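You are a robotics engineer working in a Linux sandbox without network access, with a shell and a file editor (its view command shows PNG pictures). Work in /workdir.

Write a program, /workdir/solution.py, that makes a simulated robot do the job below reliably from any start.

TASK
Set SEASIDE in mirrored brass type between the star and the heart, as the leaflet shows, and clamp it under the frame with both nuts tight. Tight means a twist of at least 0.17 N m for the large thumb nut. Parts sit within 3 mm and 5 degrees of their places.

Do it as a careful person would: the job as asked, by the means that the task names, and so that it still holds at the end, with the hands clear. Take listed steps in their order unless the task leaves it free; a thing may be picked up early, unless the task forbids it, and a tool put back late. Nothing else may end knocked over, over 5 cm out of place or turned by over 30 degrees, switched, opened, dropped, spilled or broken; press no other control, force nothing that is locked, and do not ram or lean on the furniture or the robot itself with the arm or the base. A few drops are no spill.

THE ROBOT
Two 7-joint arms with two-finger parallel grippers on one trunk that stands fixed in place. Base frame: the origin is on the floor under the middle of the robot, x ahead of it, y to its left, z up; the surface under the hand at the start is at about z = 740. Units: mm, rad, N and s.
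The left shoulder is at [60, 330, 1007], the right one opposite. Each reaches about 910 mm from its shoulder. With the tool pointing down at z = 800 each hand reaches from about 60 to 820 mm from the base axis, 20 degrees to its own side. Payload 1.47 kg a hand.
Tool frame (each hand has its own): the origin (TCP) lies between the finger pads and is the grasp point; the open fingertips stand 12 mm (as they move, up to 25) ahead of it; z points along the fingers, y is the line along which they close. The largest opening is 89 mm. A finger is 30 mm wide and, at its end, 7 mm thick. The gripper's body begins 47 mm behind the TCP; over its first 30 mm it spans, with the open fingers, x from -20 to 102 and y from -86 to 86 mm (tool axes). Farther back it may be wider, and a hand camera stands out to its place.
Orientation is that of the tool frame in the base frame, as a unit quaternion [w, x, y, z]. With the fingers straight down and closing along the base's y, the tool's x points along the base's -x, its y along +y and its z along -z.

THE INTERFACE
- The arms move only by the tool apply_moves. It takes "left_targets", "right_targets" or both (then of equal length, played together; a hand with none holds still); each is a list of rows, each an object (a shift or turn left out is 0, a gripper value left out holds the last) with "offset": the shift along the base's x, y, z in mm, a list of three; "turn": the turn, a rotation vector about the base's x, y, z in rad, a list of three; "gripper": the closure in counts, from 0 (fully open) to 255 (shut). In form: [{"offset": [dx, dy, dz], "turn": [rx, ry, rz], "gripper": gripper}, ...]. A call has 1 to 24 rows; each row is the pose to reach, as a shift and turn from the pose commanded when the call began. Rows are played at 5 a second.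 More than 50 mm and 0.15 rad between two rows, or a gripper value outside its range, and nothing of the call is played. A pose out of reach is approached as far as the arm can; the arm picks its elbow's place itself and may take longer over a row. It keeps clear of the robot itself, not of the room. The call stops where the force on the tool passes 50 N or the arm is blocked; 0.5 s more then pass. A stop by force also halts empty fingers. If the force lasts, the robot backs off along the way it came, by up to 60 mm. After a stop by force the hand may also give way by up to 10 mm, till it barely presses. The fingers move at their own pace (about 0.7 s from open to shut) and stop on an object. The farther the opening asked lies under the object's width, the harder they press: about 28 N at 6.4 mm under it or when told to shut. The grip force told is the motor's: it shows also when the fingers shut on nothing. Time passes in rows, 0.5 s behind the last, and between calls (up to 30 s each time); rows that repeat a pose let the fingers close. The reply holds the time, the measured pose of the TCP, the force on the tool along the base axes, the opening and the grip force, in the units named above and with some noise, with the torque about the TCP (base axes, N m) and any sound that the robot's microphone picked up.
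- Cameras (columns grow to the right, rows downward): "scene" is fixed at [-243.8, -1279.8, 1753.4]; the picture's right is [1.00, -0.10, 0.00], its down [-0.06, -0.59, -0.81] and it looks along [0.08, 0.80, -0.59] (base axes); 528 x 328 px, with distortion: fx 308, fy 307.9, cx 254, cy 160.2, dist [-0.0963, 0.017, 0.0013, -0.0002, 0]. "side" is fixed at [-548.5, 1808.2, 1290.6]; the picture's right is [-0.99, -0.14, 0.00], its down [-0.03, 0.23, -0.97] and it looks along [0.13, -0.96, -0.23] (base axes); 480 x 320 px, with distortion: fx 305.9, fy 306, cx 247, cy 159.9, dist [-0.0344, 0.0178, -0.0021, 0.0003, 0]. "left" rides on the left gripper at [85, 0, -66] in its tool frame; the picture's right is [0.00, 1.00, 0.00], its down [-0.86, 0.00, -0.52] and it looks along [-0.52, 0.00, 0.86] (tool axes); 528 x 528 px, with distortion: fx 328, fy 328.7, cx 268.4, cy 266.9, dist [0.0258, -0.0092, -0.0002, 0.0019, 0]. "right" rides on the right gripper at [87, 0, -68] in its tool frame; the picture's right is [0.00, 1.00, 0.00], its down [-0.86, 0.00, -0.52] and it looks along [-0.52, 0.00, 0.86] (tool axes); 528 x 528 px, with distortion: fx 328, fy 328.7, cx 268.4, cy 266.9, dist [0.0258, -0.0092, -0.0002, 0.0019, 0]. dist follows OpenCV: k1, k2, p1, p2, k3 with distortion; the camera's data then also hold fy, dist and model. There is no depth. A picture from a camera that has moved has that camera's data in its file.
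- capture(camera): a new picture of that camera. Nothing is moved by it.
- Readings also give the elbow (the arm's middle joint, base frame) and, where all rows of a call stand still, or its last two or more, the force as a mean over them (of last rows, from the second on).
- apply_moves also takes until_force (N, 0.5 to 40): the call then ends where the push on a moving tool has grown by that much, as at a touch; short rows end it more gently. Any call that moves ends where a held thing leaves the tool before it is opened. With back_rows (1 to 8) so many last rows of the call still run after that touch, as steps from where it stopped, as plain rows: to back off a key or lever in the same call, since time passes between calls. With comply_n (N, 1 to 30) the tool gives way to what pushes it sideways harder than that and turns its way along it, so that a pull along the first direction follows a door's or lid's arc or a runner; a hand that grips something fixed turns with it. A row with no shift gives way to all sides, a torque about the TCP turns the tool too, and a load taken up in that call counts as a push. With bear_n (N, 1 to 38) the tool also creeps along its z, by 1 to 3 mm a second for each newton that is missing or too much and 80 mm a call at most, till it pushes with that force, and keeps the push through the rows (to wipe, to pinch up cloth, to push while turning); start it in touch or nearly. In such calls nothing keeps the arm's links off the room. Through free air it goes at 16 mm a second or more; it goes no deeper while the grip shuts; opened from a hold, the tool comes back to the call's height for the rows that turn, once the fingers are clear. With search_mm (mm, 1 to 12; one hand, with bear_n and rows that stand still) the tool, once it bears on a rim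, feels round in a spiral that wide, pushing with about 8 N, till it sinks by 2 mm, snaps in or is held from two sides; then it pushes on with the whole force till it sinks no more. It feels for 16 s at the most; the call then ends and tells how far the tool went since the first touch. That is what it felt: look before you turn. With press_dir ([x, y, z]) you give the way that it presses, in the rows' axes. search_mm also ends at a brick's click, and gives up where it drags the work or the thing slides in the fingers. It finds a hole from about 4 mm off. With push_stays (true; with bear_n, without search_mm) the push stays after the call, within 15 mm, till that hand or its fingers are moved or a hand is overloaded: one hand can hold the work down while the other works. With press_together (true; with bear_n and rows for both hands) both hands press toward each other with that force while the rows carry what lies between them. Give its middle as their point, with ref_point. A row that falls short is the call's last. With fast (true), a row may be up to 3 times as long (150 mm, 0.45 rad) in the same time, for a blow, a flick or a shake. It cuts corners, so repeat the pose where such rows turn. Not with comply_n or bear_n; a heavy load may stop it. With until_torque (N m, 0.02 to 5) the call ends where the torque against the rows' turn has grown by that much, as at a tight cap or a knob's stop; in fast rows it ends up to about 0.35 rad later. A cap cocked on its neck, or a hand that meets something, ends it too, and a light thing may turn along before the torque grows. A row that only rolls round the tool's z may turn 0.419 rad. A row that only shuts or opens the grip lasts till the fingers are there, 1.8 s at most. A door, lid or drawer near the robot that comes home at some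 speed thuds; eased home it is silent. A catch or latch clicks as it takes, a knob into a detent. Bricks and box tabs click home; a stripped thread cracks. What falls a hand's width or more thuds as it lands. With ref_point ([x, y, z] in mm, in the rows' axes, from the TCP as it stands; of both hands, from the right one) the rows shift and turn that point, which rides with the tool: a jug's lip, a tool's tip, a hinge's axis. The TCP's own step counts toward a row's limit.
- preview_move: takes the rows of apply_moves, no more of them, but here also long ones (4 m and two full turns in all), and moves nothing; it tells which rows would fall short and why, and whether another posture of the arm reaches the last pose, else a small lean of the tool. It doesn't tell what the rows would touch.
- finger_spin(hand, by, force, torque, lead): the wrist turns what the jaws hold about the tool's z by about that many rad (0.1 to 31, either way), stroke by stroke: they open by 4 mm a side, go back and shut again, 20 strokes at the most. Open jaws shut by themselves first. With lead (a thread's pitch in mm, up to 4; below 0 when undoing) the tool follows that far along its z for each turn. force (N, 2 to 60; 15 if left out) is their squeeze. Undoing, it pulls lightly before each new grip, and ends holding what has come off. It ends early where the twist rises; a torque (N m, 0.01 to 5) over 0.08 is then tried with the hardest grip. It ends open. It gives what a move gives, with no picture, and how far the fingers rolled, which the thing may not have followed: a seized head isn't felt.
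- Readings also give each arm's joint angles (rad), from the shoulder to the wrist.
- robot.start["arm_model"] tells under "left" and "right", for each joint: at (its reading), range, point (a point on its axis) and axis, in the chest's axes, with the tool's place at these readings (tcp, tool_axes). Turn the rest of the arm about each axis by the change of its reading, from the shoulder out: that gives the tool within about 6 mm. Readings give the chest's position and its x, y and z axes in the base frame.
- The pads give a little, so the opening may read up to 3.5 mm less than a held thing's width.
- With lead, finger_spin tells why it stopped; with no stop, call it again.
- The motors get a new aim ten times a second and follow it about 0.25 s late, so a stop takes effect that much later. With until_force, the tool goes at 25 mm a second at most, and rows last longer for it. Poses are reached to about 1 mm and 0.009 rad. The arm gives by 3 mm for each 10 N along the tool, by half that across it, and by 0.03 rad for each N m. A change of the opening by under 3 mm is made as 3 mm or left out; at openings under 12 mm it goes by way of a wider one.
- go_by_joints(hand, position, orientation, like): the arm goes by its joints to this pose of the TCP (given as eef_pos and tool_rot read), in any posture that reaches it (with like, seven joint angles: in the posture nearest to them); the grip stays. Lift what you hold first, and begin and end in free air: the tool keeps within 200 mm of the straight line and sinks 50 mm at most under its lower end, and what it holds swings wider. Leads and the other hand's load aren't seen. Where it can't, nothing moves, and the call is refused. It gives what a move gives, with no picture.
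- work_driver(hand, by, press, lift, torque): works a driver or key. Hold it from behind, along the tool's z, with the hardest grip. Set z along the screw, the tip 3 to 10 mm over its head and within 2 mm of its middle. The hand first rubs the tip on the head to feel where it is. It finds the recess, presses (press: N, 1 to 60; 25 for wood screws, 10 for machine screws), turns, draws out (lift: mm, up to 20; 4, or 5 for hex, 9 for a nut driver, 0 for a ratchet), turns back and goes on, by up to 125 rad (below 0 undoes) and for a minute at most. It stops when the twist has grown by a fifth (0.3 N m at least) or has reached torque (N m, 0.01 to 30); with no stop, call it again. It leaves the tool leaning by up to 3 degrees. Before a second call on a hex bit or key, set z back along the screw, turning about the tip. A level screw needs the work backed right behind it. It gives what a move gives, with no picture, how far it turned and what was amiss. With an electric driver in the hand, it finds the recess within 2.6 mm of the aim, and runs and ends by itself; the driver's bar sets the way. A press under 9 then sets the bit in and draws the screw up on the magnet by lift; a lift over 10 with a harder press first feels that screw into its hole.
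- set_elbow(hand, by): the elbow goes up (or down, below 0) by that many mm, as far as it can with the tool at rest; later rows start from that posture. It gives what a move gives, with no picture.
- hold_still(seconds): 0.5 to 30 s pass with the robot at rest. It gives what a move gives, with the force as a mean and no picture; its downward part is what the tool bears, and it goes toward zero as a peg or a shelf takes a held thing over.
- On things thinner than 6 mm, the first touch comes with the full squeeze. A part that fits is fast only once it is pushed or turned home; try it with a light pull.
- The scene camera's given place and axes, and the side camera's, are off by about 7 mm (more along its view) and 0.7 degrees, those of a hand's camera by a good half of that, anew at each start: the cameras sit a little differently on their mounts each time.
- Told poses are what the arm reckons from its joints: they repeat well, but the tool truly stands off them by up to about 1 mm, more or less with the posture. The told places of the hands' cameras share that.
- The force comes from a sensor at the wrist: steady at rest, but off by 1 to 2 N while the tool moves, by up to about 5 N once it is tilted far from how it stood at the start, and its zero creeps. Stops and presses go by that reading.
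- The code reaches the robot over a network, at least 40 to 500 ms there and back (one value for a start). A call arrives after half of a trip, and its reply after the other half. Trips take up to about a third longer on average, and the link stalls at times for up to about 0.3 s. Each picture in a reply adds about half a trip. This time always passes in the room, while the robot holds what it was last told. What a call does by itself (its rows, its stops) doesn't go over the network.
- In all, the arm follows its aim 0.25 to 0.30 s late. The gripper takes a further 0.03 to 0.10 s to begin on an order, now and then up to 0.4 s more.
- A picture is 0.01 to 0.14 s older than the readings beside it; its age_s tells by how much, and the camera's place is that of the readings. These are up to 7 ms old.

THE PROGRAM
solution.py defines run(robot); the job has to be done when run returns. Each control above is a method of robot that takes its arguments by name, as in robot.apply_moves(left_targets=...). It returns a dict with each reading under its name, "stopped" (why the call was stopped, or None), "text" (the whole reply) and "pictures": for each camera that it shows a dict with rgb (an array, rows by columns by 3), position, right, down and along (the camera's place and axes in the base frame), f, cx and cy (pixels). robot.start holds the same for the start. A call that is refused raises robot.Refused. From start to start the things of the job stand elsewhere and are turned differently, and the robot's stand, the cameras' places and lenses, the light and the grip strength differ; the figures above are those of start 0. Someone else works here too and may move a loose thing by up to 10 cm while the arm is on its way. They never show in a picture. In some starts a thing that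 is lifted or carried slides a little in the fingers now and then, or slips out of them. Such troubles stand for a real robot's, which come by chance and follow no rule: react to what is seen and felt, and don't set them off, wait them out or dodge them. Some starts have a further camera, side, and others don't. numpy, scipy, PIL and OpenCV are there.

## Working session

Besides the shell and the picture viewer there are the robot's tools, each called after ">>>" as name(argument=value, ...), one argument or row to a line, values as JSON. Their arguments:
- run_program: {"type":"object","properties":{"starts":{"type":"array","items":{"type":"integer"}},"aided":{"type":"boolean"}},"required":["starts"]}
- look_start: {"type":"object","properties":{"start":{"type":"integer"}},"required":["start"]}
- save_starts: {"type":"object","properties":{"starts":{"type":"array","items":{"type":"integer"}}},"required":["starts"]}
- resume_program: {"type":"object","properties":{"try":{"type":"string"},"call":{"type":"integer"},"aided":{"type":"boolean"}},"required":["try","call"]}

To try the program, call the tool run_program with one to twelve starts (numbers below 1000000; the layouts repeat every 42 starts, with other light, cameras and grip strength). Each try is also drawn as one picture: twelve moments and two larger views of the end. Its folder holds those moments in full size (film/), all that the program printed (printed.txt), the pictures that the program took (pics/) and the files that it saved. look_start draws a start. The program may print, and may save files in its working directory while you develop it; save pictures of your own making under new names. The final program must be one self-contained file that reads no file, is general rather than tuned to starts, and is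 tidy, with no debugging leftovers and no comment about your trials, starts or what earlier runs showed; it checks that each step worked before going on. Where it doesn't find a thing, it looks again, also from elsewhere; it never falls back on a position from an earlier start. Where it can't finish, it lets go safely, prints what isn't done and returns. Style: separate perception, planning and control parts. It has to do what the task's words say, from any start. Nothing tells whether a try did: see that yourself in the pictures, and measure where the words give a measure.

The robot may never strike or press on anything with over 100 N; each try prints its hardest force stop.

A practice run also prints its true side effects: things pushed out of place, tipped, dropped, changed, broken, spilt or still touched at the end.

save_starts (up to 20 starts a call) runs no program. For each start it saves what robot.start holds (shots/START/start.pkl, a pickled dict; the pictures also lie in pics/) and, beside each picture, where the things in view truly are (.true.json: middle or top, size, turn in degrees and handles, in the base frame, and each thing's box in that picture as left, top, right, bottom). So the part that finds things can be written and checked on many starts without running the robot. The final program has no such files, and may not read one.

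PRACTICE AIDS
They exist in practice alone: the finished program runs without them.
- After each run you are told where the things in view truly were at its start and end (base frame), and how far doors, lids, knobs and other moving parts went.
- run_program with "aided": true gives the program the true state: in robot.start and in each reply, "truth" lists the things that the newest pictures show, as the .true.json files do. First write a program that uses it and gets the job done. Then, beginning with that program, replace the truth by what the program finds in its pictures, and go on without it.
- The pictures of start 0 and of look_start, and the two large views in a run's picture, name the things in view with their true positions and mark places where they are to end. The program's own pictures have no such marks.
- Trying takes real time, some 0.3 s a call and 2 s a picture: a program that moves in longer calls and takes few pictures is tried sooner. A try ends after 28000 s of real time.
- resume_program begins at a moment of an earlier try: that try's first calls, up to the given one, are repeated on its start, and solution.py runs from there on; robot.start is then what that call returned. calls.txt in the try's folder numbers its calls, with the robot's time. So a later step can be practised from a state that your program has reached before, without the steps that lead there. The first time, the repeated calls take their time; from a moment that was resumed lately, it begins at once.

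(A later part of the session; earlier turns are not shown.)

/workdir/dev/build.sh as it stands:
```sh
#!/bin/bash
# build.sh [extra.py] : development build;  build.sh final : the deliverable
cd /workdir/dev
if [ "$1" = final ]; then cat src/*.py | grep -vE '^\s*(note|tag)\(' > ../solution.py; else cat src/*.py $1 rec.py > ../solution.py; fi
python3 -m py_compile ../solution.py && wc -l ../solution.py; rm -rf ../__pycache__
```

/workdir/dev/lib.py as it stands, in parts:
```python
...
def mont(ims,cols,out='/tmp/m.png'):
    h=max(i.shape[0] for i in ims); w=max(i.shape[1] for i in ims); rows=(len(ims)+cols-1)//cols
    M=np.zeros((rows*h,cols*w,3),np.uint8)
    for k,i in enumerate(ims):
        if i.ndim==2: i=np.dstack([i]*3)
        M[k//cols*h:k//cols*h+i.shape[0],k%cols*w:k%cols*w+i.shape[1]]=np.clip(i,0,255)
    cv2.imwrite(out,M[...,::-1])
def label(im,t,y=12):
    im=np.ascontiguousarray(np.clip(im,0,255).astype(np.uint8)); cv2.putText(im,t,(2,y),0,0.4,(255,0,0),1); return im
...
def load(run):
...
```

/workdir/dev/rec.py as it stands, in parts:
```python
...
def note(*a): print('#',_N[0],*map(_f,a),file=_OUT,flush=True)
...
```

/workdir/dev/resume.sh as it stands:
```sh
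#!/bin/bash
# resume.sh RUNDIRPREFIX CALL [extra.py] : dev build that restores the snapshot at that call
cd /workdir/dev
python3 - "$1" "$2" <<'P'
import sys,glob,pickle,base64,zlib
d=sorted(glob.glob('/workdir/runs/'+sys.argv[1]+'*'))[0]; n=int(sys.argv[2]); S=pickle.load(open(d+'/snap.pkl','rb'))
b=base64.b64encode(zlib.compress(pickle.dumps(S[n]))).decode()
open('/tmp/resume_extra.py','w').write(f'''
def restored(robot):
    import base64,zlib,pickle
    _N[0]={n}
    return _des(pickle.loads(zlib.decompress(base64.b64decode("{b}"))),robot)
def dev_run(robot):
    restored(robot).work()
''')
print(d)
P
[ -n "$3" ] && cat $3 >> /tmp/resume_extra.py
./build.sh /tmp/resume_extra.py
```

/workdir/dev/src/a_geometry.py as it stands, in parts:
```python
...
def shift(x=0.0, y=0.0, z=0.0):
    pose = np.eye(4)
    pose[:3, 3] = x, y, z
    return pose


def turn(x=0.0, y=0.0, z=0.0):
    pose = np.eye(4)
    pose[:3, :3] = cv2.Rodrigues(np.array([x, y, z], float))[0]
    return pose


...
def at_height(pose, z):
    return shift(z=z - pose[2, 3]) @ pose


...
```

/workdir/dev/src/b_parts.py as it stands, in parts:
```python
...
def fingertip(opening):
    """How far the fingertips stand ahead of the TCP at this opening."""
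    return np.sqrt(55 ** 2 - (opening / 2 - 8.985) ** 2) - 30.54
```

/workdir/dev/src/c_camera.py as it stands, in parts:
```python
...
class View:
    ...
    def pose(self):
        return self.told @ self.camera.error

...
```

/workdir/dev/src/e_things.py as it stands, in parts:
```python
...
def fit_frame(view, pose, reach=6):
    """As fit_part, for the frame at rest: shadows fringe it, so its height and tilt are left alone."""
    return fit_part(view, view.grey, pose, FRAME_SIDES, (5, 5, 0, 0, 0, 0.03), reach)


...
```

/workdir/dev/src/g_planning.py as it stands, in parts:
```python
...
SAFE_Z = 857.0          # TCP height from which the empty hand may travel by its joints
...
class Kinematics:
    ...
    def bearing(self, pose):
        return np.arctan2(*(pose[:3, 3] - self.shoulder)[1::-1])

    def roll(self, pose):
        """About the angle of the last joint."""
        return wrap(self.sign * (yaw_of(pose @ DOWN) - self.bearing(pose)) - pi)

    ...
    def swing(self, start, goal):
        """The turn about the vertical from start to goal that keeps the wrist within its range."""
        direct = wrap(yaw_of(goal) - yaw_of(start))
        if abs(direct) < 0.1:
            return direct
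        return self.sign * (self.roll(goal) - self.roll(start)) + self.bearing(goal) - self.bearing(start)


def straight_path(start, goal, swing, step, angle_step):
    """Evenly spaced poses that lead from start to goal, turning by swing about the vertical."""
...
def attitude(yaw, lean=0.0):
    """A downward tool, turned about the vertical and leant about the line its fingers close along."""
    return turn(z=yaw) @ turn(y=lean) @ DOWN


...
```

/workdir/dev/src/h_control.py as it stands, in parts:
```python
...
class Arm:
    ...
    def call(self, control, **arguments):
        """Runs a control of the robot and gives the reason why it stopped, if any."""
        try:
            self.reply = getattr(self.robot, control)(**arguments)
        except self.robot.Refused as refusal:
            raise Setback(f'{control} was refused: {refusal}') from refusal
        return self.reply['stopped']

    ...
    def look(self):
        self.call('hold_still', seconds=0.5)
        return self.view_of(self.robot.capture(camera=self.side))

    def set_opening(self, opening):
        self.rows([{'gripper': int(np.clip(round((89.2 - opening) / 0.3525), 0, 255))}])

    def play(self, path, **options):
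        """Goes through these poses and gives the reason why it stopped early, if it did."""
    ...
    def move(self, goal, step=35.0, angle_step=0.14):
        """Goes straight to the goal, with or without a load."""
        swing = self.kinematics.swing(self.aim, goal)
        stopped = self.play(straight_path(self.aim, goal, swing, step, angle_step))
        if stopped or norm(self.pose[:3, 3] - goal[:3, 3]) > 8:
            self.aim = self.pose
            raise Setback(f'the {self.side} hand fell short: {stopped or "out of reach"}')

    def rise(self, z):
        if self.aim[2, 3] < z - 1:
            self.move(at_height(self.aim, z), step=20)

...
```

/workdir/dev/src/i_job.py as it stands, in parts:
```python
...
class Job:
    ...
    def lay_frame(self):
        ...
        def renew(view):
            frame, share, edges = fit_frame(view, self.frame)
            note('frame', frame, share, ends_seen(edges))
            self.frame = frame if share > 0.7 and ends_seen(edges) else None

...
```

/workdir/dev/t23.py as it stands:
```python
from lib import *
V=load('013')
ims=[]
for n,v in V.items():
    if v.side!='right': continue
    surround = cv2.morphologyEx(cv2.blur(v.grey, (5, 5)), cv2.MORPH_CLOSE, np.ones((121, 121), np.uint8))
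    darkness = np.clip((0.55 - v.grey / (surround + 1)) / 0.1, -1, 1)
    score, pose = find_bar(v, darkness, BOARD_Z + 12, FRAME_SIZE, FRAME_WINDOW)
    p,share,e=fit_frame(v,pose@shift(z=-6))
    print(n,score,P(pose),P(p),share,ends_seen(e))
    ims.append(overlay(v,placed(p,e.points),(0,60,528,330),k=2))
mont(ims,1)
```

View /tmp/m.png

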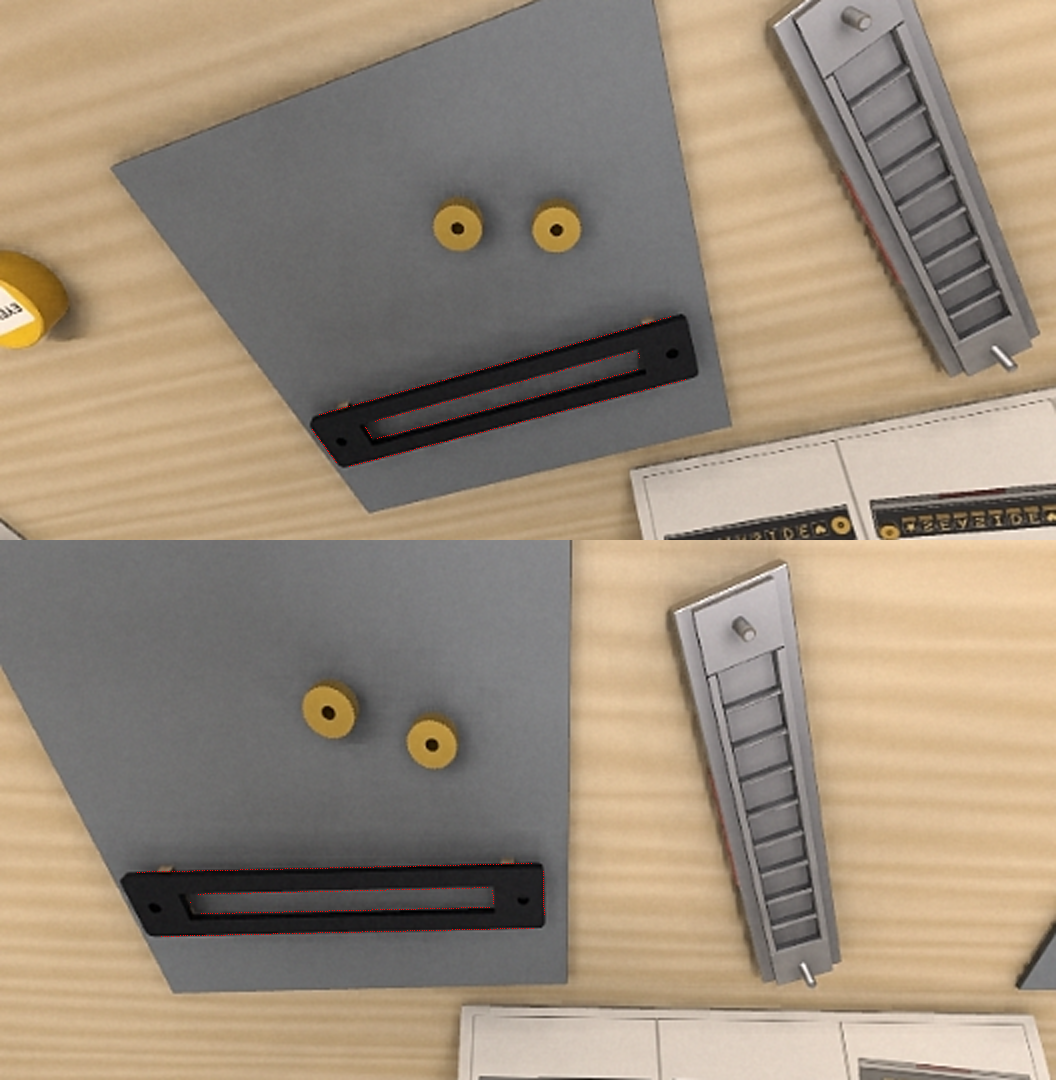

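```bash
cd /workdir/dev && sed -i 's/FRAME_SIDES, (5, 5, 0, 0, 0, 0.03), reach)/FRAME_SIDES, (5, 5, 2, 0, 0, 0.03), reach)/; s/so its height and tilt are left alone/so its tilt is left alone/' src/e_things.py && sed -i 's/if share > 0.7 and ends_seen(edges) else None/if share > 0.5 and ends_seen(edges) else None/' src/i_job.py && python3 t23.py && ./build.sh
```

```text
4 0.9123990535736084 <657.50 -382.50 759.30|0.00 0.00 90.00> <659.13 -381.67 756.58|0.00 0.00 91.25> 0.9631410256410257 2
7 0.954561710357666 <660.00 -382.50 759.30|0.00 0.00 93.00> <659.18 -381.93 756.95|0.00 0.00 91.32> 0.9807692307692307 2
1361 ../solution.py
```

>>> run_program(
  starts=[2],
  aided=true,
)

```text
start 2: the program ran to its end; ended at 905 s after 281 calls; force stops 0; side effects: none; picture: runs/014_start2/film.png
truly, at the start (base frame, mm): type holder middle [611.0, -126.0, 760.0], turned 22.0 degrees; star type middle [612.0, 118.0, 760.0], turned -90.0 degrees; letter s type middle [674.0, 184.0, 760.0], turned -79.0 degrees; letter e type middle [540.0, 298.0, 760.0], turned -82.0 degrees; letter a type middle [540.0, 118.0, 760.0], turned -90.0 degrees; letter s type middle [623.0, 224.0, 760.0], turned -108.0 degrees; letter i type middle [540.0, 238.0, 760.0], turned -96.0 degrees; letter d type middle [684.0, 238.0, 760.0], turned 90.0 degrees; letter e type middle [612.0, 178.0, 760.0], turned -180.0 degrees; heart type middle [540.0, 178.0, 760.0], turned -85.0 degrees; clamp frame middle [662.0, -381.0, 759.0], turned -89.0 degrees; large thumb nut middle [560.0, -313.0, 758.0], turned -89.0 degrees; large thumb nut middle [544.0, -361.0, 758.0], turned 9.0 degrees; type board middle [610.0, 220.0, 744.0], turned -90.0 degrees; letter t type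 middle [612.0, 298.0, 760.0], turned 85.0 degrees; letter f type middle [684.0, 118.0, 760.0], turned -90.0 degrees
truly, at the end (base frame, mm): type holder middle [399.0, -87.0, 760.0], turned 84.0 degrees; star type middle [407.0, -3.0, 766.0], turned 84.0 degrees; letter s type middle [405.0, -24.0, 766.0], turned -96.0 degrees; letter e type middle [403.0, -45.0, 766.0], turned 84.0 degrees; letter a type middle [401.0, -66.0, 766.0], turned 84.0 degrees; letter s type middle [399.0, -87.0, 766.0], turned -96.0 degrees; letter i type middle [397.0, -108.0, 766.0], turned -96.0 degrees; letter d type middle [395.0, -129.0, 766.0], turned 84.0 degrees; letter e type middle [392.0, -150.0, 766.0], turned 84.0 degrees; heart type middle [391.0, -171.0, 766.0], turned 84.0 degrees; clamp frame middle [400.0, -87.0, 763.0], turned -96.0 degrees; large thumb nut middle [409.0, 25.0, 777.0], turned -117.0 degrees; large thumb nut middle [388.0, -198.0, 777.0], turned -11.0 degrees; eyelet tin middle [515.0, -625.0, 755.0], turned -84.0 degrees; red tape gun middle [399.0, -728.0, 769.0], turned 0.0 degrees; clamp board middle [607.0, -382.0, 748.0], turned -89.0 degrees
```

```bash
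cd /workdir/runs/014_start2 && grep -E '^#' trace.txt | grep -E 'insert|felt|SETB|anchor|holder|work' | cut -c1-120 | head -50; sed -n '/snapshot lay_frame/,$p' trace.txt | cut -c1-330
```

```text
# 14 snapshot place_holder
# 22 holder <610.8 -126.7 740.0|0.0 0.0 21.8> 0.99 1
# 33 work <399.9 -85.8 740.0|0.0 0.0 84.6>
# 52 holder <400.1 -87.1 740.0|0.0 0.0 84.4> 0.94 1
# 54 insert heart 6.74
# 57 felt <1.7 -1.1 -0.2|-0.3 -0.4 0.0>
# 71 holder <398.6 -84.6 740.0|0.0 0.0 84.5> 0.98 1
# 71 anchor <-1.9 -0.1 0.0|0.0 0.0 -0.1> 0.99
# 73 insert E 0.14
# 87 holder <398.3 -85.2 740.0|0.0 0.0 84.5> 0.94 1
# 87 anchor <-1.6 0.1 0.0|0.0 0.0 0.1> 0.99
# 89 insert D -2.00
# 103 holder <398.3 -85.2 740.0|0.0 0.0 84.5> 0.97 1
# 103 anchor <-1.6 -0.1 0.0|0.0 0.0 -0.0> 0.98
# 105 insert I -2.00
# 119 holder <398.2 -85.8 740.0|0.0 0.0 84.4> 0.98 1
# 119 anchor <-1.3 -0.3 0.0|0.0 0.0 -0.0> 0.99
# 121 insert S -0.06
# 136 holder <399.6 -87.2 740.0|0.0 0.0 84.6> 0.84 0
# 136 anchor <-0.1 -0.1 0.0|0.0 0.0 -0.2> 0.98
# 138 insert A 5.34
# 141 felt <1.4 -1.4 0.1|0.1 -0.4 0.2>
# 156 holder <398.1 -87.2 740.0|0.0 0.0 84.5> 0.90 0
# 156 anchor <0.4 0.2 0.0|0.0 0.0 -0.0> 0.99
# 158 insert E -0.26
# 172 holder <398.0 -86.8 740.0|0.0 0.0 84.4> 0.88 0
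# 172 anchor <-0.8 0.1 0.0|0.0 0.0 0.3> 0.98
# 174 insert S -0.36
# 189 holder <399.3 -89.6 740.0|0.0 0.0 84.6> 0.88 1
# 189 anchor <1.6 0.4 0.0|0.0 0.0 -0.2> 0.98
# 191 insert star 4.94
# 194 felt <1.4 -1.1 0.3|-0.3 -0.3 0.5>
# 224 felt <1.3 0.8 -2.7|-0.3 0.1 -0.2>
# 241 holder <398.6 -91.4 740.0|0.0 0.0 84.6> 0.84 1
# 241 anchor <4.6 -0.0 0.0|0.0 0.0 0.1> 0.97
# 265 holder <398.2 -86.7 740.0|0.0 0.0 84.3> 0.76 0
# 265 anchor <-1.1 -0.0 0.0|0.0 0.0 -0.0> 0.96
# 196 snapshot lay_frame
. 197 go_by_joints l  307.5 [349.5, 480.1, 1000.1] F [-0.1, -0.4, -0.3] w 30.0 0.1  
. 198 go_by_joints r  309.5 [658.6, -353.4, 899.3] F [0.2, -0.9, -0.2] w 72.0 0.1  
. 199 apply_moves r  310.5 [658.3, -353.7, 900.3] F [0.2, -0.7, -0.2] w 59.9 0.0  
T 201 star type(407.0, -3.0, 766.0) y84.0 t0
# 201 frame <661.3 -380.9 758.1|0.0 0.0 91.2> 0.52 1
# 201 plan <661.3 -380.9 752.3|0.0 0.0 -88.8> <-28.0 0.0 19.1|180.0 0.0 180.0> 60 0.35
. 202 apply_moves r  312.7 [661.0, -352.9, 857.2] F [-0.1, -0.7, -0.3] w 59.9 0.0  
. 203 apply_moves r {'until_force': 5} 317.1 [660.5, -353.0, 771.3] F [0.0, -1.0, -0.6] w 59.9 0.1  
. 204 apply_moves r  318.8 [660.5, -353.0, 771.7] F [0.0, -0.8, -0.4] w 44.0 25.0  
. 205 apply_moves r  320.0 [660.9, -353.0, 808.8] F [0.5, -0.3, -1.6] w 44.0 24.4  
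T 207 clamp frame(661.0, -380.0, 797.0) y-88.0 t0
# 207 held frame <0.4 -0.2 4.9|0.1 -0.1 -0.2> 0.56 1
. 208 apply_moves r  324.8 [456.4, -65.7, 804.5] F [0.3, -0.8, -1.4] w 43.7 25.1  
T 210 clamp frame(454.0, -93.0, 792.0) y-95.0 t0
# 210 held frame <0.0 0.0 -0.0|0.0 0.1 0.0> 0.57 1
. 211 apply_moves r  327.2 [401.6, -60.2, 804.5] F [0.0, -0.7, -1.6] w 43.7 24.7  
T 213 clamp frame(399.0, -88.0, 792.0) y-95.0 t0
# 213 held frame <0.1 -0.2 0.1|-0.5 -0.2 -0.1> 0.57 1
# 213 row [5 6 7 8] [[1.06 0.39] [-0.01 0.23] [0.00 0.14] [0.07 0.12]]
# 213 off <0.4 0.6 29.6|-0.1 -0.1 0.4>
. 214 apply_moves r  329.6 [400.7, -60.1, 796.9] F [0.0, -1.0, -1.9] w 43.7 25.1  
T 216 clamp frame(398.0, -88.0, 785.0) y-95.0 t0
# 216 held frame <0.1 0.1 -0.9|0.0 0.3 0.0> 0.45 1
# 216 row [1 2 3 4 5 6 7 8] [[1.22 -0.29] [1.03 -0.47] [0.49 -0.70] [0.32 -0.66] [0.43 -0.19] [-0.38 -0.23] [-0.39 -0.26] [-0.28 -0.16]]
# 216 off <0.2 -1.1 22.9|-0.1 -0.1 -0.2>
. 217 apply_moves r  332.2 [401.7, -60.6, 796.9] F [-0.1, -1.1, -1.5] w 43.7 24.9  
T 219 clamp frame(399.0, -88.0, 785.0) y-95.0 t0
# 219 held frame <-0.0 0.1 -0.8|0.1 0.3 0.0> 0.45 1
# 219 row [1 2 3 4 5 6 7 8] [[1.78 0.38] [1.57 0.16] [1.02 -0.06] [0.82 -0.12] [0.96 0.32] [0.12 0.18] [0.08 0.16] [0.16 0.20]]
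# 219 off <0.8 -0.3 22.4|-0.1 -0.1 -0.2>
. 220 apply_moves r  334.5 [401.6, -60.5, 796.9] F [-0.3, -1.1, -1.5] w 43.7 25.5  
. 221 apply_moves r {'until_force': 4} 337.6 [401.8, -59.8, 777.4] F [0.1, -1.3, -0.4] w 43.7 24.4 row 13: TOUCH 
# 221 frame in 2.80 <-0.1 0.0 2.9|-0.0 -0.1 -0.2>
T 223 clamp frame(399.0, -87.0, 765.0) y-96.0 t0
# 223 held frame <0.2 0.1 -1.2|-0.1 0.5 0.0> 0.49 1
. 224 apply_moves r {'bear_n': 6, 'search_mm': 3} 356.0 [402.6, -58.7, 777.3] F [-2.1, 1.8, 3.6] w 43.7 24.7  ['the right tool went since the first touch: [0.5, 1.0, 0.1]']
# 224 felt <1.3 0.8 -2.7|-0.3 0.1 -0.2>
T 226 star type(406.0, -3.0, 766.0) y85.0 t0; letter s type(405.0, -24.0, 766.0) y-95.0 t0; letter a type(401.0, -66.0, 766.0) y85.0 t0; letter s type(399.0, -87.0, 766.0) y-95.0 t0; letter d type(395.0, -128.0, 766.0) y85.0 t0; heart type(391.0, -171.0, 766.0) y85.0 t0; clamp frame(400.0, -87.0, 765.0) y-95.0 t0
# 226 held frame <0.5 0.1 -1.1|0.0 0.4 -0.1> 0.52 1
. 227 apply_moves r  359.0 [402.5, -58.9, 777.3] F [0.0, -0.8, -0.3] w 59.9 0.1  
. 228 apply_moves r  360.4 [402.3, -59.9, 855.7] F [0.0, -0.9, -0.3] w 59.9 0.2  
T 230 clamp frame(400.0, -87.0, 763.0) y-95.0 t0
# 230 snapshot screw_nut -1
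. 231 go_by_joints r  364.3 [543.2, -425.0, 857.0] F [0.0, -0.8, -0.3] w 59.9 0.1  
. 232 apply_moves r  366.2 [542.7, -425.3, 856.9] F [0.1, -0.9, -0.5] w 38.1 0.0  
# 234 plan <544.1 -361.9 747.3|0.0 0.0 -90.0> <-0.0 0.0 38.3|180.0 0.0 180.0> 38 2.00
. 235 apply_moves r  368.8 [543.9, -362.3, 856.9] F [0.0, -0.8, -0.4] w 38.1 0.1  
. 236 apply_moves r {'until_force': 5} 372.6 [544.3, -361.9, 785.5] F [0.2, -0.7, -0.1] w 38.1 0.0  
. 237 apply_moves r  373.6 [544.1, -361.9, 785.2] F [0.2, -0.7, -0.2] w 24.4 25.6  
. 238 apply_moves r  374.8 [543.9, -361.7, 828.4] F [0.0, -0.9, -0.8] w 24.4 25.0  
. 239 apply_moves r  376.7 [390.9, -241.3, 827.8] F [-0.1, -0.5, -0.8] w 24.4 25.0  
T 241 large thumb nut(391.0, -241.0, 801.0) y9.0 t0
# 241 holder <398.6 -91.4 740.0|0.0 0.0 84.6> 0.84 1
# 241 anchor <4.6 -0.0 0.0|0.0 0.0 0.1> 0.97
. 242 apply_moves r  378.9 [388.4, -198.7, 828.2] F [0.0, -0.6, -0.9] w 24.4 25.4  
. 243 apply_moves r {'until_force': 4} 381.4 [388.1, -198.2, 810.1] F [-1.0, -0.7, -0.7] w 24.4 25.1 row 8: TOUCH 
# 243 nut on -8.25
T 245 letter s type(404.0, -24.0, 766.0) y-95.0 t0; letter e type(402.0, -45.0, 766.0) y85.0 t0; large thumb nut(388.0, -198.0, 783.0) y9.0 t0
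. 246 finger_spin r {'by': 31, 'force': 15, 'torque': 0.3, 'lead': 1.0} 445.1 [388.4, -198.4, 807.1] F [0.2, -0.9, 0.0] w 37.5 0.0  ['fingers rolled: 19.722', 'strokes: 7']
# 246 spun -11.25 None
. 247 finger_spin r {'by': 31, 'force': 15, 'torque': 0.3, 'lead': 1.0} 505.6 [387.6, -198.6, 804.9] F [0.9, -0.6, 0.0] w 37.5 0.1  ['fingers rolled: 15.708', 'strokes: 6']
# 247 spun -13.45 None
. 248 finger_spin r {'by': 31, 'force': 15, 'torque': 0.3, 'lead': 1.0} 552.8 [388.0, -198.3, 804.7] F [0.0, -1.0, -0.3] w 37.5 0.0 the twist at the wrist rose to the torque asked for ['fingers rolled: 4.625', 'strokes: 5']
# 248 spun -13.65 the twist at the wrist rose to the torque asked for
T 250 type holder(398.0, -87.0, 760.0) y85.0 t0; letter a type(401.0, -65.0, 766.0) y85.0 t0; heart type(391.0, -170.0, 766.0) y85.0 t0; clamp frame(399.0, -87.0, 763.0) y-95.0 t0; large thumb nut(388.0, -198.0, 777.0) y-11.0 t0
. 251 apply_moves r  554.9 [388.0, -198.3, 804.7] F [0.0, -0.9, -0.3] w 45.6 0.1  
. 252 apply_moves r  556.1 [387.8, -198.6, 857.2] F [0.3, -0.7, 0.1] w 45.6 0.1  
# 254 snapshot screw_nut 1
. 255 go_by_joints r  560.5 [558.6, -377.4, 857.1] F [0.1, -0.5, -0.4] w 45.6 0.0  
. 256 apply_moves r  561.5 [558.7, -377.3, 857.0] F [0.3, -0.6, -0.5] w 37.5 0.1  
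# 258 plan <559.8 -313.3 747.3|0.0 0.0 -90.0> <-0.0 0.0 38.3|180.0 0.0 180.0> 38 2.00
. 259 apply_moves r  564.3 [559.8, -313.8, 857.0] F [0.3, -0.9, -0.3] w 37.5 0.0  
. 260 apply_moves r {'until_force': 5} 568.1 [559.6, -313.4, 785.5] F [0.2, -1.0, -0.1] w 37.5 0.0  
. 261 apply_moves r  569.1 [559.8, -313.5, 785.6] F [0.3, -0.9, -0.2] w 24.9 24.8  
. 262 apply_moves r  570.3 [559.9, -313.3, 827.9] F [0.6, -1.4, -1.1] w 24.9 25.0  
. 263 apply_moves r  572.7 [407.0, -70.9, 828.7] F [0.6, -0.9, -0.7] w 24.9 24.9  
T 265 large thumb nut(407.0, -71.0, 801.0) y-88.0 t0
# 265 holder <398.2 -86.7 740.0|0.0 0.0 84.3> 0.76 0
# 265 anchor <-1.1 -0.0 0.0|0.0 0.0 -0.0> 0.96
. 266 apply_moves r  575.1 [409.6, 23.6, 828.7] F [0.6, -0.9, -0.7] w 24.9 25.1  
. 267 apply_moves r {'until_force': 4} 577.6 [409.4, 24.6, 810.6] F [0.0, 0.1, -0.9] w 24.9 24.7 row 8: TOUCH 
# 267 nut on -7.75
T 269 large thumb nut(409.0, 25.0, 783.0) y-88.0 t0
. 270 finger_spin r {'by': 31, 'force': 15, 'torque': 0.3, 'lead': 1.0} 642.0 [409.7, 24.4, 807.9] F [0.4, -0.9, -0.4] w 37.5 0.0  ['fingers rolled: 19.897', 'strokes: 7']
# 270 spun -10.45 None
. 271 finger_spin r {'by': 31, 'force': 15, 'torque': 0.3, 'lead': 1.0} 702.5 [409.5, 24.3, 806.7] F [0.2, -0.8, -0.1] w 37.5 0.1  ['fingers rolled: 15.708', 'strokes: 6']
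# 271 spun -11.65 None
. 272 finger_spin r {'by': 31, 'force': 15, 'torque': 0.3, 'lead': 1.0} 766.8 [409.3, 24.3, 806.9] F [0.5, -0.7, -0.1] w 37.5 0.0  ['fingers rolled: 8.814', 'strokes: 7']
# 272 spun -11.45 None
. 273 finger_spin r {'by': 31, 'force': 15, 'torque': 0.3, 'lead': 1.0} 833.5 [409.3, 24.7, 807.3] F [0.2, -1.0, -0.1] w 38.1 0.0  ['fingers rolled: 16.232', 'strokes: 6']
# 273 spun -11.05 None
. 274 finger_spin r {'by': 31, 'force': 15, 'torque': 0.3, 'lead': 1.0} 895.0 [410.4, 23.7, 806.5] F [0.0, -0.8, -0.3] w 37.5 0.0  ['fingers rolled: 7.487', 'strokes: 7']
# 274 spun -11.85 None
T 276 type holder(399.0, -87.0, 760.0) y84.0 t0; letter e type(403.0, -45.0, 766.0) y84.0 t0; letter a type(401.0, -66.0, 766.0) y84.0 t0; letter i type(397.0, -108.0, 766.0) y-96.0 t0; letter e type(392.0, -150.0, 766.0) y84.0 t0; clamp frame(400.0, -87.0, 763.0) y-96.0 t0; large thumb nut(409.0, 25.0, 777.0) y-117.0 t0
. 277 apply_moves r  897.1 [410.5, 23.7, 806.5] F [0.0, -0.8, -0.2] w 45.6 0.0  
. 278 apply_moves r  898.3 [410.0, 23.5, 857.6] F [0.3, -1.1, -0.8] w 45.6 0.0  
. 281 go_by_joints r  904.8 [350.1, -479.7, 999.9] F [0.3, -0.9, -0.2] w 45.6 0.0  
```

View /workdir/runs/014_start2/film.png

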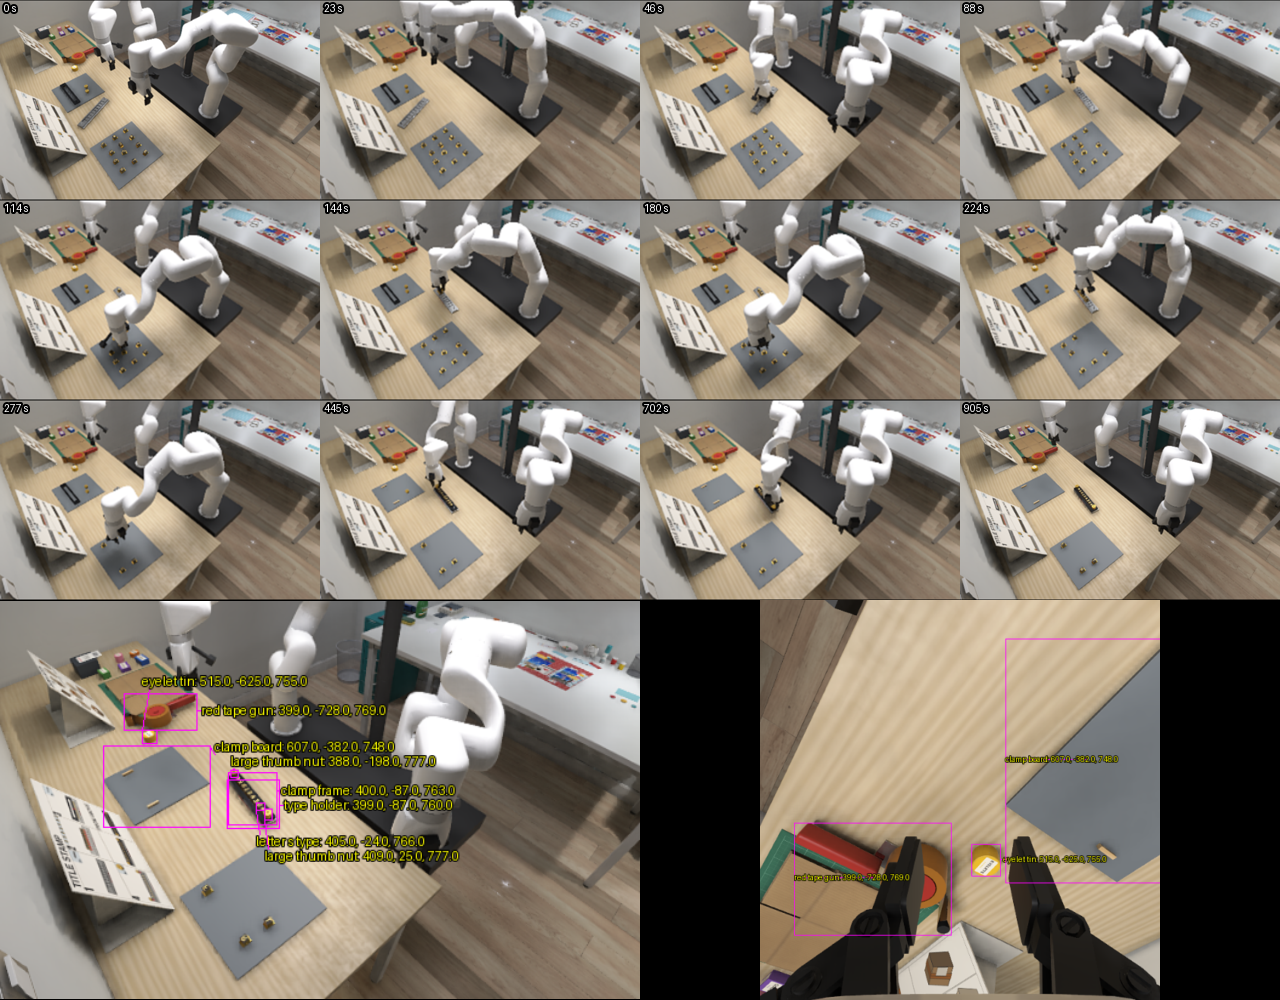

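```bash
cd /workdir/dev && cat > t24.py <<'E'
from lib import *
L=pickle.load(open('../runs/014_start2/log.pkl','rb'))
for n in (248,272): print(L[n]['reply']['text'],'\n',{k:v for k,v in L[n]['reply'].items() if not k.startswith(('left','right','chest','text','truth'))})
for n in (243,246,247,248,267,270,271,272,273,274): print(n,L[n]['reply']['right_joint angles'],L[n]['reply']['right_torque'])
V=load('014')
mont([label(V[n].rgb*1.3,str(n)) for n in (207,213,219,241,245,276)],3)
E
python3 t24.py
```

```text
time: 552.8
left_eef_pos: [349.8, 480.1, 1000.1]
left_tool_rot: [0.0, -0.436, 0.9, -0.002]
left_force: [-0.2, 0.1, 0.1]
left_mean force: [-0.04, 0.22, 0.09]
left_torque: [-0.01, -0.03, -0.02]
left_gripper_width: 30.0
left_finger_force: 0.1
left_joint angles: [-0.478, -0.513, -0.002, 2.424, 0.003, 1.23, -2.719]
left_elbow: [-27.1, 284.8, 1288.0]
right_eef_pos: [388.0, -198.3, 804.7]
right_tool_rot: [-0.001, 0.996, -0.086, 0.004]
right_force: [0.0, -1.0, -0.3]
right_mean force: [0.09, -0.95, -0.19]
right_torque: [0.14, 0.0, 0.0]
right_gripper_width: 37.5
right_finger_force: 0.0
right_joint angles: [0.164, -0.075, 0.223, 2.667, 0.026, 0.539, 0.538]
right_elbow: [87.0, -314.1, 1303.2]
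chest position: [-0.1, -0.0, 1007.0]
chest axes: [[1.0, 0.0, 0.0], [0.0, 1.0, 0.0], [0.0, 0.0, 1.0]]
fingers rolled: 4.625
strokes: 5
stopped: the twist at the wrist rose to the torque asked for 
 {'stopped': 'the twist at the wrist rose to the torque asked for', 'time': 552.8, 'fingers rolled': 4.625, 'strokes': 5, 'pictures': {}}
time: 766.8
left_eef_pos: [349.8, 480.1, 1000.1]
left_tool_rot: [0.0, -0.436, 0.9, -0.002]
left_force: [0.0, 0.2, -0.1]
left_mean force: [-0.08, 0.33, -0.16]
left_torque: [-0.02, -0.03, -0.04]
left_gripper_width: 30.0
left_finger_force: 0.1
left_joint angles: [-0.473, -0.513, -0.005, 2.424, 0.0, 1.23, -2.717]
left_elbow: [-27.1, 284.8, 1288.0]
right_eef_pos: [409.3, 24.3, 806.9]
right_tool_rot: [-0.005, -0.529, 0.848, 0.013]
right_force: [0.5, -0.7, -0.1]
right_mean force: [0.3, -0.71, -0.2]
right_torque: [0.09, 0.07, 0.0]
right_gripper_width: 37.5
right_finger_force: 0.0
right_joint angles: [1.093, 0.344, -0.319, 2.117, 0.206, 0.71, 2.662]
right_elbow: [142.0, -208.2, 1266.0]
chest position: [-0.1, -0.0, 1007.0]
chest axes: [[1.0, 0.0, 0.0], [0.0, 1.0, 0.0], [0.0, 0.0, 1.0]]
fingers rolled: 8.814
strokes: 7 
 {'stopped': None, 'time': 766.8, 'fingers rolled': 8.814, 'strokes': 7, 'pictures': {}}
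243 [0.099, -0.089, 0.288, 2.658, 0.047, 0.569, -1.223] [0.13, 0.06, 0.0]
246 [0.009, -0.082, 0.377, 2.66, 0.075, 0.557, 2.766] [0.13, 0.03, 0.0]
247 [0.026, -0.08, 0.361, 2.67, 0.063, 0.538, 2.782] [0.09, 0.13, 0.01]
248 [0.164, -0.075, 0.223, 2.667, 0.026, 0.539, 0.538] [0.14, 0.0, 0.0]
267 [0.489, 0.333, 0.312, 2.119, -0.154, 0.71, -0.668] [0.16, 0.06, 0.02]
270 [1.557, 0.457, -0.805, 2.103, 0.503, 0.77, 3.06] [0.13, 0.06, -0.01]
271 [1.56, 0.464, -0.808, 2.101, 0.511, 0.775, 3.058] [0.13, 0.02, 0.0]
272 [1.093, 0.344, -0.319, 2.117, 0.206, 0.71, 2.662] [0.09, 0.07, 0.0]
273 [1.431, 0.415, -0.668, 2.103, 0.403, 0.752, 3.06] [0.15, 0.03, -0.01]
274 [0.826, 0.335, -0.045, 2.108, 0.063, 0.714, 1.367] [0.11, -0.01, 0.0]
```

View /tmp/m.png

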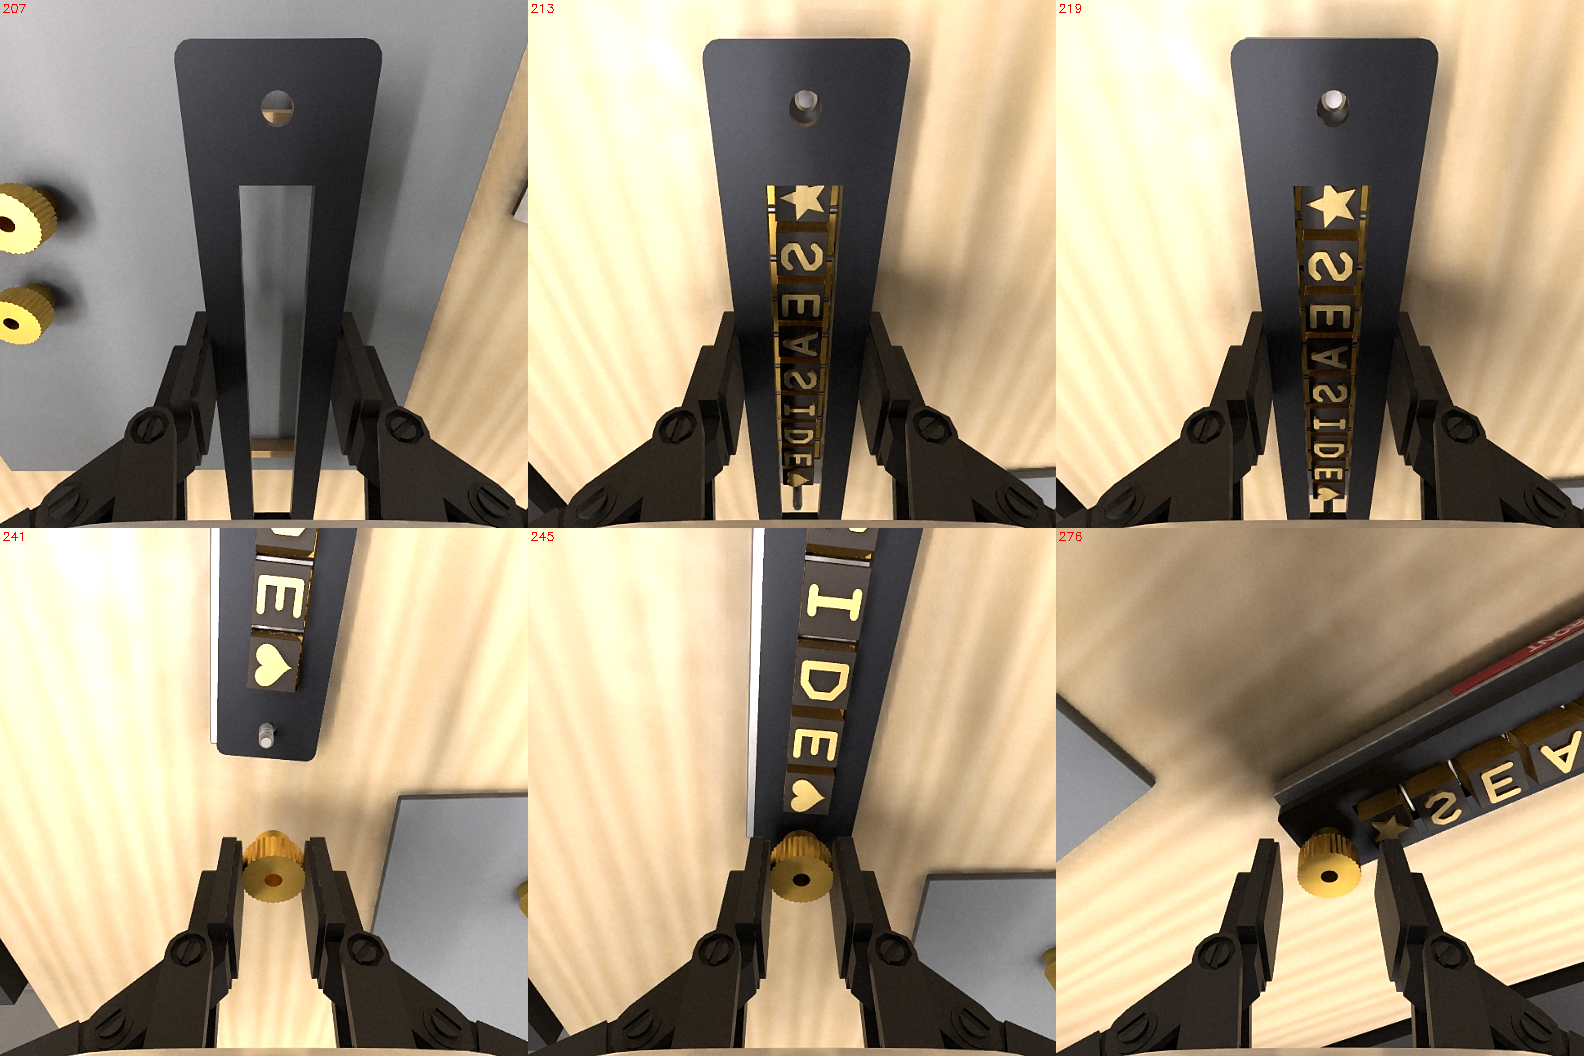

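```bash
cd /workdir/dev && cat > e5.py <<'E'
def dev_run(robot):
    job=restored(robot); _N[0]=269
    arm=job.right; arm.call('hold_still',seconds=0.5); arm.aim=arm.pose
    K=arm.kinematics
    centre=arm.pose[:3,3].copy(); centre[2]=766.3+14+fingertip(25)
    def at(roll,dz=0):
        return shift(*centre)@shift(z=dz)@attitude(K.bearing(shift(*centre))+K.sign*(roll+pi))
    def roll_to(goal,step,**o):
        return arm.play(straight_path(arm.aim,goal,K.swing(arm.aim,goal) if 0 else K.sign*(K.roll(goal)-K.roll(arm.aim)),50,step),**o)
    def tq(): 
        r=arm.reply; return r['right_torque'],r['right_force'],'J7',r['right_joint angles'][6],'J3',r['right_joint angles'][2],'roll',K.roll(arm.pose)
    arm.set_opening(36)
    for stroke in range(12):
        if stroke==0: arm.move(at_height(arm.aim,centre[2]+0.8))
        try: roll_to(at(-2.5,0.8),0.4)
        except Setback as e:
            note('refused',e); roll_to(at(-2.5,0.8),0.14)
        note('back',*tq())
        arm.set_opening(0); note('shut',*tq())
        try: st=roll_to(at(2.5),0.4,until_torque=0.08)
        except Setback as e:
            note('refused',e); st=roll_to(at(2.5),0.14,until_torque=0.08)
        note('turned',*tq())
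        if st: break
        arm.set_opening(36)
    arm.set_opening(36); roll_to(at(-1.0),0.14); arm.set_opening(0); note('shut',*tq())
    for k in range(14):
        arm.play([turn(z=-0.06)@shift(*-arm.aim[:3,3])@arm.aim+np.c_[np.zeros((4,3)),np.r_[arm.aim[:3,3],0]]]); note('step',*tq())
        if abs(arm.reply['right_torque'][2])>0.5: break
    arm.set_opening(36); arm.look(); arm.rise(SAFE_Z); arm.look()
E
./resume.sh 014 254 e5.py
```

```text
/workdir/runs/014_start2
1398 ../solution.py
```

>>> resume_program(
  try="014_start2",
  call=269,
  aided=true,
)

```text
start 2: the program ran to its end; ended at 668 s after 57 calls; force stops 0; side effects: none; picture: runs/015_start2/film.png
truly, at the start (base frame, mm): type holder middle [611.0, -126.0, 760.0], turned 22.0 degrees; star type middle [612.0, 118.0, 760.0], turned -90.0 degrees; letter s type middle [674.0, 184.0, 760.0], turned -79.0 degrees; letter e type middle [540.0, 298.0, 760.0], turned -82.0 degrees; letter a type middle [540.0, 118.0, 760.0], turned -90.0 degrees; letter s type middle [623.0, 224.0, 760.0], turned -108.0 degrees; letter i type middle [540.0, 238.0, 760.0], turned -96.0 degrees; letter d type middle [684.0, 238.0, 760.0], turned 90.0 degrees; letter e type middle [612.0, 178.0, 760.0], turned -180.0 degrees; heart type middle [540.0, 178.0, 760.0], turned -85.0 degrees; clamp frame middle [662.0, -381.0, 759.0], turned -89.0 degrees; large thumb nut middle [560.0, -313.0, 758.0], turned -89.0 degrees; large thumb nut middle [544.0, -361.0, 758.0], turned 9.0 degrees; type board middle [610.0, 220.0, 744.0], turned -90.0 degrees; letter t type middle [612.0, 298.0, 760.0], turned 85.0 degrees; letter f type middle [684.0, 118.0, 760.0], turned -90.0 degrees
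truly, at the end (base frame, mm): type holder middle [399.0, -87.0, 760.0], turned 85.0 degrees; star type middle [407.0, -3.0, 766.0], turned 85.0 degrees; letter s type middle [405.0, -24.0, 766.0], turned -95.0 degrees; letter e type middle [403.0, -45.0, 766.0], turned 85.0 degrees; letter a type middle [401.0, -66.0, 766.0], turned 85.0 degrees; letter s type middle [399.0, -87.0, 766.0], turned -95.0 degrees; letter i type middle [397.0, -108.0, 766.0], turned -95.0 degrees; letter d type middle [395.0, -129.0, 766.0], turned 85.0 degrees; letter e type middle [393.0, -150.0, 766.0], turned 85.0 degrees; heart type middle [391.0, -171.0, 766.0], turned 85.0 degrees; clamp frame middle [399.0, -87.0, 763.0], turned -95.0 degrees; large thumb nut middle [409.0, 25.0, 777.0], turned -110.0 degrees; large thumb nut middle [388.0, -198.0, 777.0], turned -11.0 degrees; type board middle [610.0, 220.0, 744.0], turned -90.0 degrees; letter f type middle [684.0, 118.0, 760.0], turned -90.0 degrees; letter t type middle [612.0, 298.0, 760.0], turned 85.0 degrees
```

```bash
cd /workdir/runs/015_start2 && cut -c1-170 trace.txt | sed 's/apply_moves r//' | grep -v '^T' | awk 'NR<14 || NR>50'
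```

```text
. 271   580.8 [409.4, 22.9, 810.8] F [0.3, -0.6, -0.1] w 35.6 0.0  
. 272   581.6 [409.6, 23.3, 805.6] F [0.8, -0.7, 0.1] w 35.6 0.1  
. 273   583.2 [409.1, 23.4, 806.1] F [0.6, -0.8, -0.2] w 35.6 0.1  
# 273 back [0.12 0.08 0.00] [0.60 -0.80 -0.20] J7 -2.26 J3 0.61 roll -2.50
. 274   584.2 [408.8, 24.7, 805.5] F [0.5, 1.7, -0.2] w 24.9 25.3  
# 274 shut [0.22 -0.01 0.00] [0.50 1.70 -0.20] J7 -2.26 J3 0.61 roll -2.50
. 275  {'until_torque': 0.08} 587.4 [409.2, 24.5, 804.8] F [1.0, 2.1, 0.0] w 24.9 24.9  
# 275 turned [0.12 0.04 0.02] [1.00 2.10 0.00] J7 2.43 J3 -0.16 roll 2.50
. 276   588.4 [409.3, 22.9, 805.0] F [0.6, -0.6, -0.3] w 36.7 0.0  
. 277   591.6 [408.6, 24.2, 805.8] F [0.1, -0.7, -0.4] w 36.7 0.1  
# 277 back [0.11 0.01 0.00] [0.10 -0.70 -0.40] J7 -2.25 J3 0.62 roll -2.50
. 278   592.6 [408.7, 24.4, 805.8] F [0.3, 1.3, -0.6] w 24.9 25.2  
# 278 shut [0.12 0.05 0.01] [0.30 1.30 -0.60] J7 -2.25 J3 0.62 roll -2.50
. 300   641.2 [409.4, 23.2, 804.8] F [0.4, -0.3, -0.4] w 36.1 0.2  
. 301   644.4 [409.5, 23.9, 806.1] F [0.3, -0.9, -0.3] w 36.1 0.1  
# 301 back [0.13 0.05 0.00] [0.30 -0.90 -0.30] J7 -2.25 J3 0.64 roll -2.51
. 302   645.4 [409.4, 24.3, 806.1] F [0.0, 0.5, -0.5] w 24.9 25.0  
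# 302 shut [0.19 -0.01 0.00] [0.00 0.50 -0.50] J7 -2.24 J3 0.64 roll -2.51
. 303  {'until_torque': 0.08} 647.8 [409.2, 24.0, 805.4] F [0.2, 0.9, -0.5] w 24.9 24.9 row 10: the torque grew by the amount asked 
# 303 turned [0.13 0.05 -0.17] [0.20 0.90 -0.50] J7 0.53 J3 0.16 roll 0.47
. 304   648.7 [409.2, 23.9, 805.4] F [0.5, -0.6, -0.4] w 36.1 0.1  
. 305   651.5 [409.7, 24.4, 805.0] F [0.4, -0.9, -0.5] w 36.1 0.0  
. 306   652.5 [409.2, 24.3, 805.0] F [-1.1, -1.6, 0.0] w 24.9 25.1  
# 306 shut [0.13 0.10 0.04] [-1.10 -1.60 0.00] J7 -0.85 J3 0.41 roll -1.00
. 307   653.3 [409.2, 24.4, 805.0] F [-0.1, -0.8, -0.2] w 24.9 24.9  
# 307 step [0.12 0.03 0.21] [-0.10 -0.80 -0.20] J7 -0.81 J3 0.40 roll -0.96
. 308   654.1 [409.2, 24.4, 804.9] F [0.2, -0.6, -0.2] w 24.9 24.7  
# 308 step [0.11 0.07 0.16] [0.20 -0.60 -0.20] J7 -0.74 J3 0.39 roll -0.89
. 309   654.9 [409.3, 24.4, 804.9] F [0.4, -0.9, -0.1] w 24.9 25.3  
# 309 step [0.16 0.05 0.13] [0.40 -0.90 -0.10] J7 -0.69 J3 0.38 roll -0.83
. 310   655.7 [409.3, 24.4, 804.9] F [0.5, -0.3, -0.3] w 24.9 25.0  
# 310 step [0.07 0.08 0.10] [0.50 -0.30 -0.30] J7 -0.63 J3 0.37 roll -0.77
. 311   656.5 [409.5, 24.5, 804.7] F [0.1, -0.6, -0.3] w 24.9 24.5  
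# 311 step [0.12 0.01 0.06] [0.10 -0.60 -0.30] J7 -0.57 J3 0.36 roll -0.71
. 312   657.3 [409.5, 24.5, 804.7] F [0.2, -0.6, 0.0] w 24.4 25.0  
# 312 step [0.10 0.00 0.11] [0.20 -0.60 0.00] J7 -0.52 J3 0.35 roll -0.65
. 313   658.1 [409.6, 24.6, 804.7] F [0.7, -0.4, 0.1] w 24.9 25.1  
# 313 step [0.09 0.09 0.13] [0.70 -0.40 0.10] J7 -0.46 J3 0.34 roll -0.59
. 314   658.9 [409.6, 24.7, 804.7] F [0.5, -0.3, -0.3] w 24.9 24.6  
# 314 step [0.08 0.01 0.18] [0.50 -0.30 -0.30] J7 -0.41 J3 0.33 roll -0.53
. 315   659.7 [409.6, 24.7, 804.7] F [0.3, -0.4, -0.7] w 24.9 24.5  
# 315 step [0.08 0.02 0.17] [0.30 -0.40 -0.70] J7 -0.36 J3 0.32 roll -0.47
. 316   660.5 [409.7, 24.7, 804.6] F [0.4, -0.4, -0.4] w 24.9 24.7  
# 316 step [0.07 0.02 0.15] [0.40 -0.40 -0.40] J7 -0.30 J3 0.31 roll -0.41
. 317   661.3 [409.7, 24.7, 804.6] F [0.6, -0.4, -0.1] w 24.9 24.7  
# 317 step [0.07 0.06 0.10] [0.60 -0.40 -0.10] J7 -0.24 J3 0.30 roll -0.35
. 318   662.1 [409.7, 24.7, 804.6] F [0.3, -0.5, -0.4] w 24.9 24.9  
# 318 step [0.08 0.02 0.11] [0.30 -0.50 -0.40] J7 -0.18 J3 0.29 roll -0.29
. 319   662.9 [409.8, 24.7, 804.6] F [0.6, -0.5, -0.3] w 24.4 25.2  
# 319 step [0.10 0.05 0.13] [0.60 -0.50 -0.30] J7 -0.13 J3 0.28 roll -0.23
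. 320   663.7 [409.9, 24.8, 804.6] F [0.8, -0.7, -0.3] w 24.9 24.9  
# 320 step [0.11 0.04 0.22] [0.80 -0.70 -0.30] J7 -0.07 J3 0.27 roll -0.18
. 321   664.7 [409.8, 24.7, 804.6] F [0.2, -0.7, -0.3] w 36.1 0.1  
. 324   667.0 [409.6, 24.6, 857.5] F [0.2, -0.6, 0.0] w 36.1 0.0  
```

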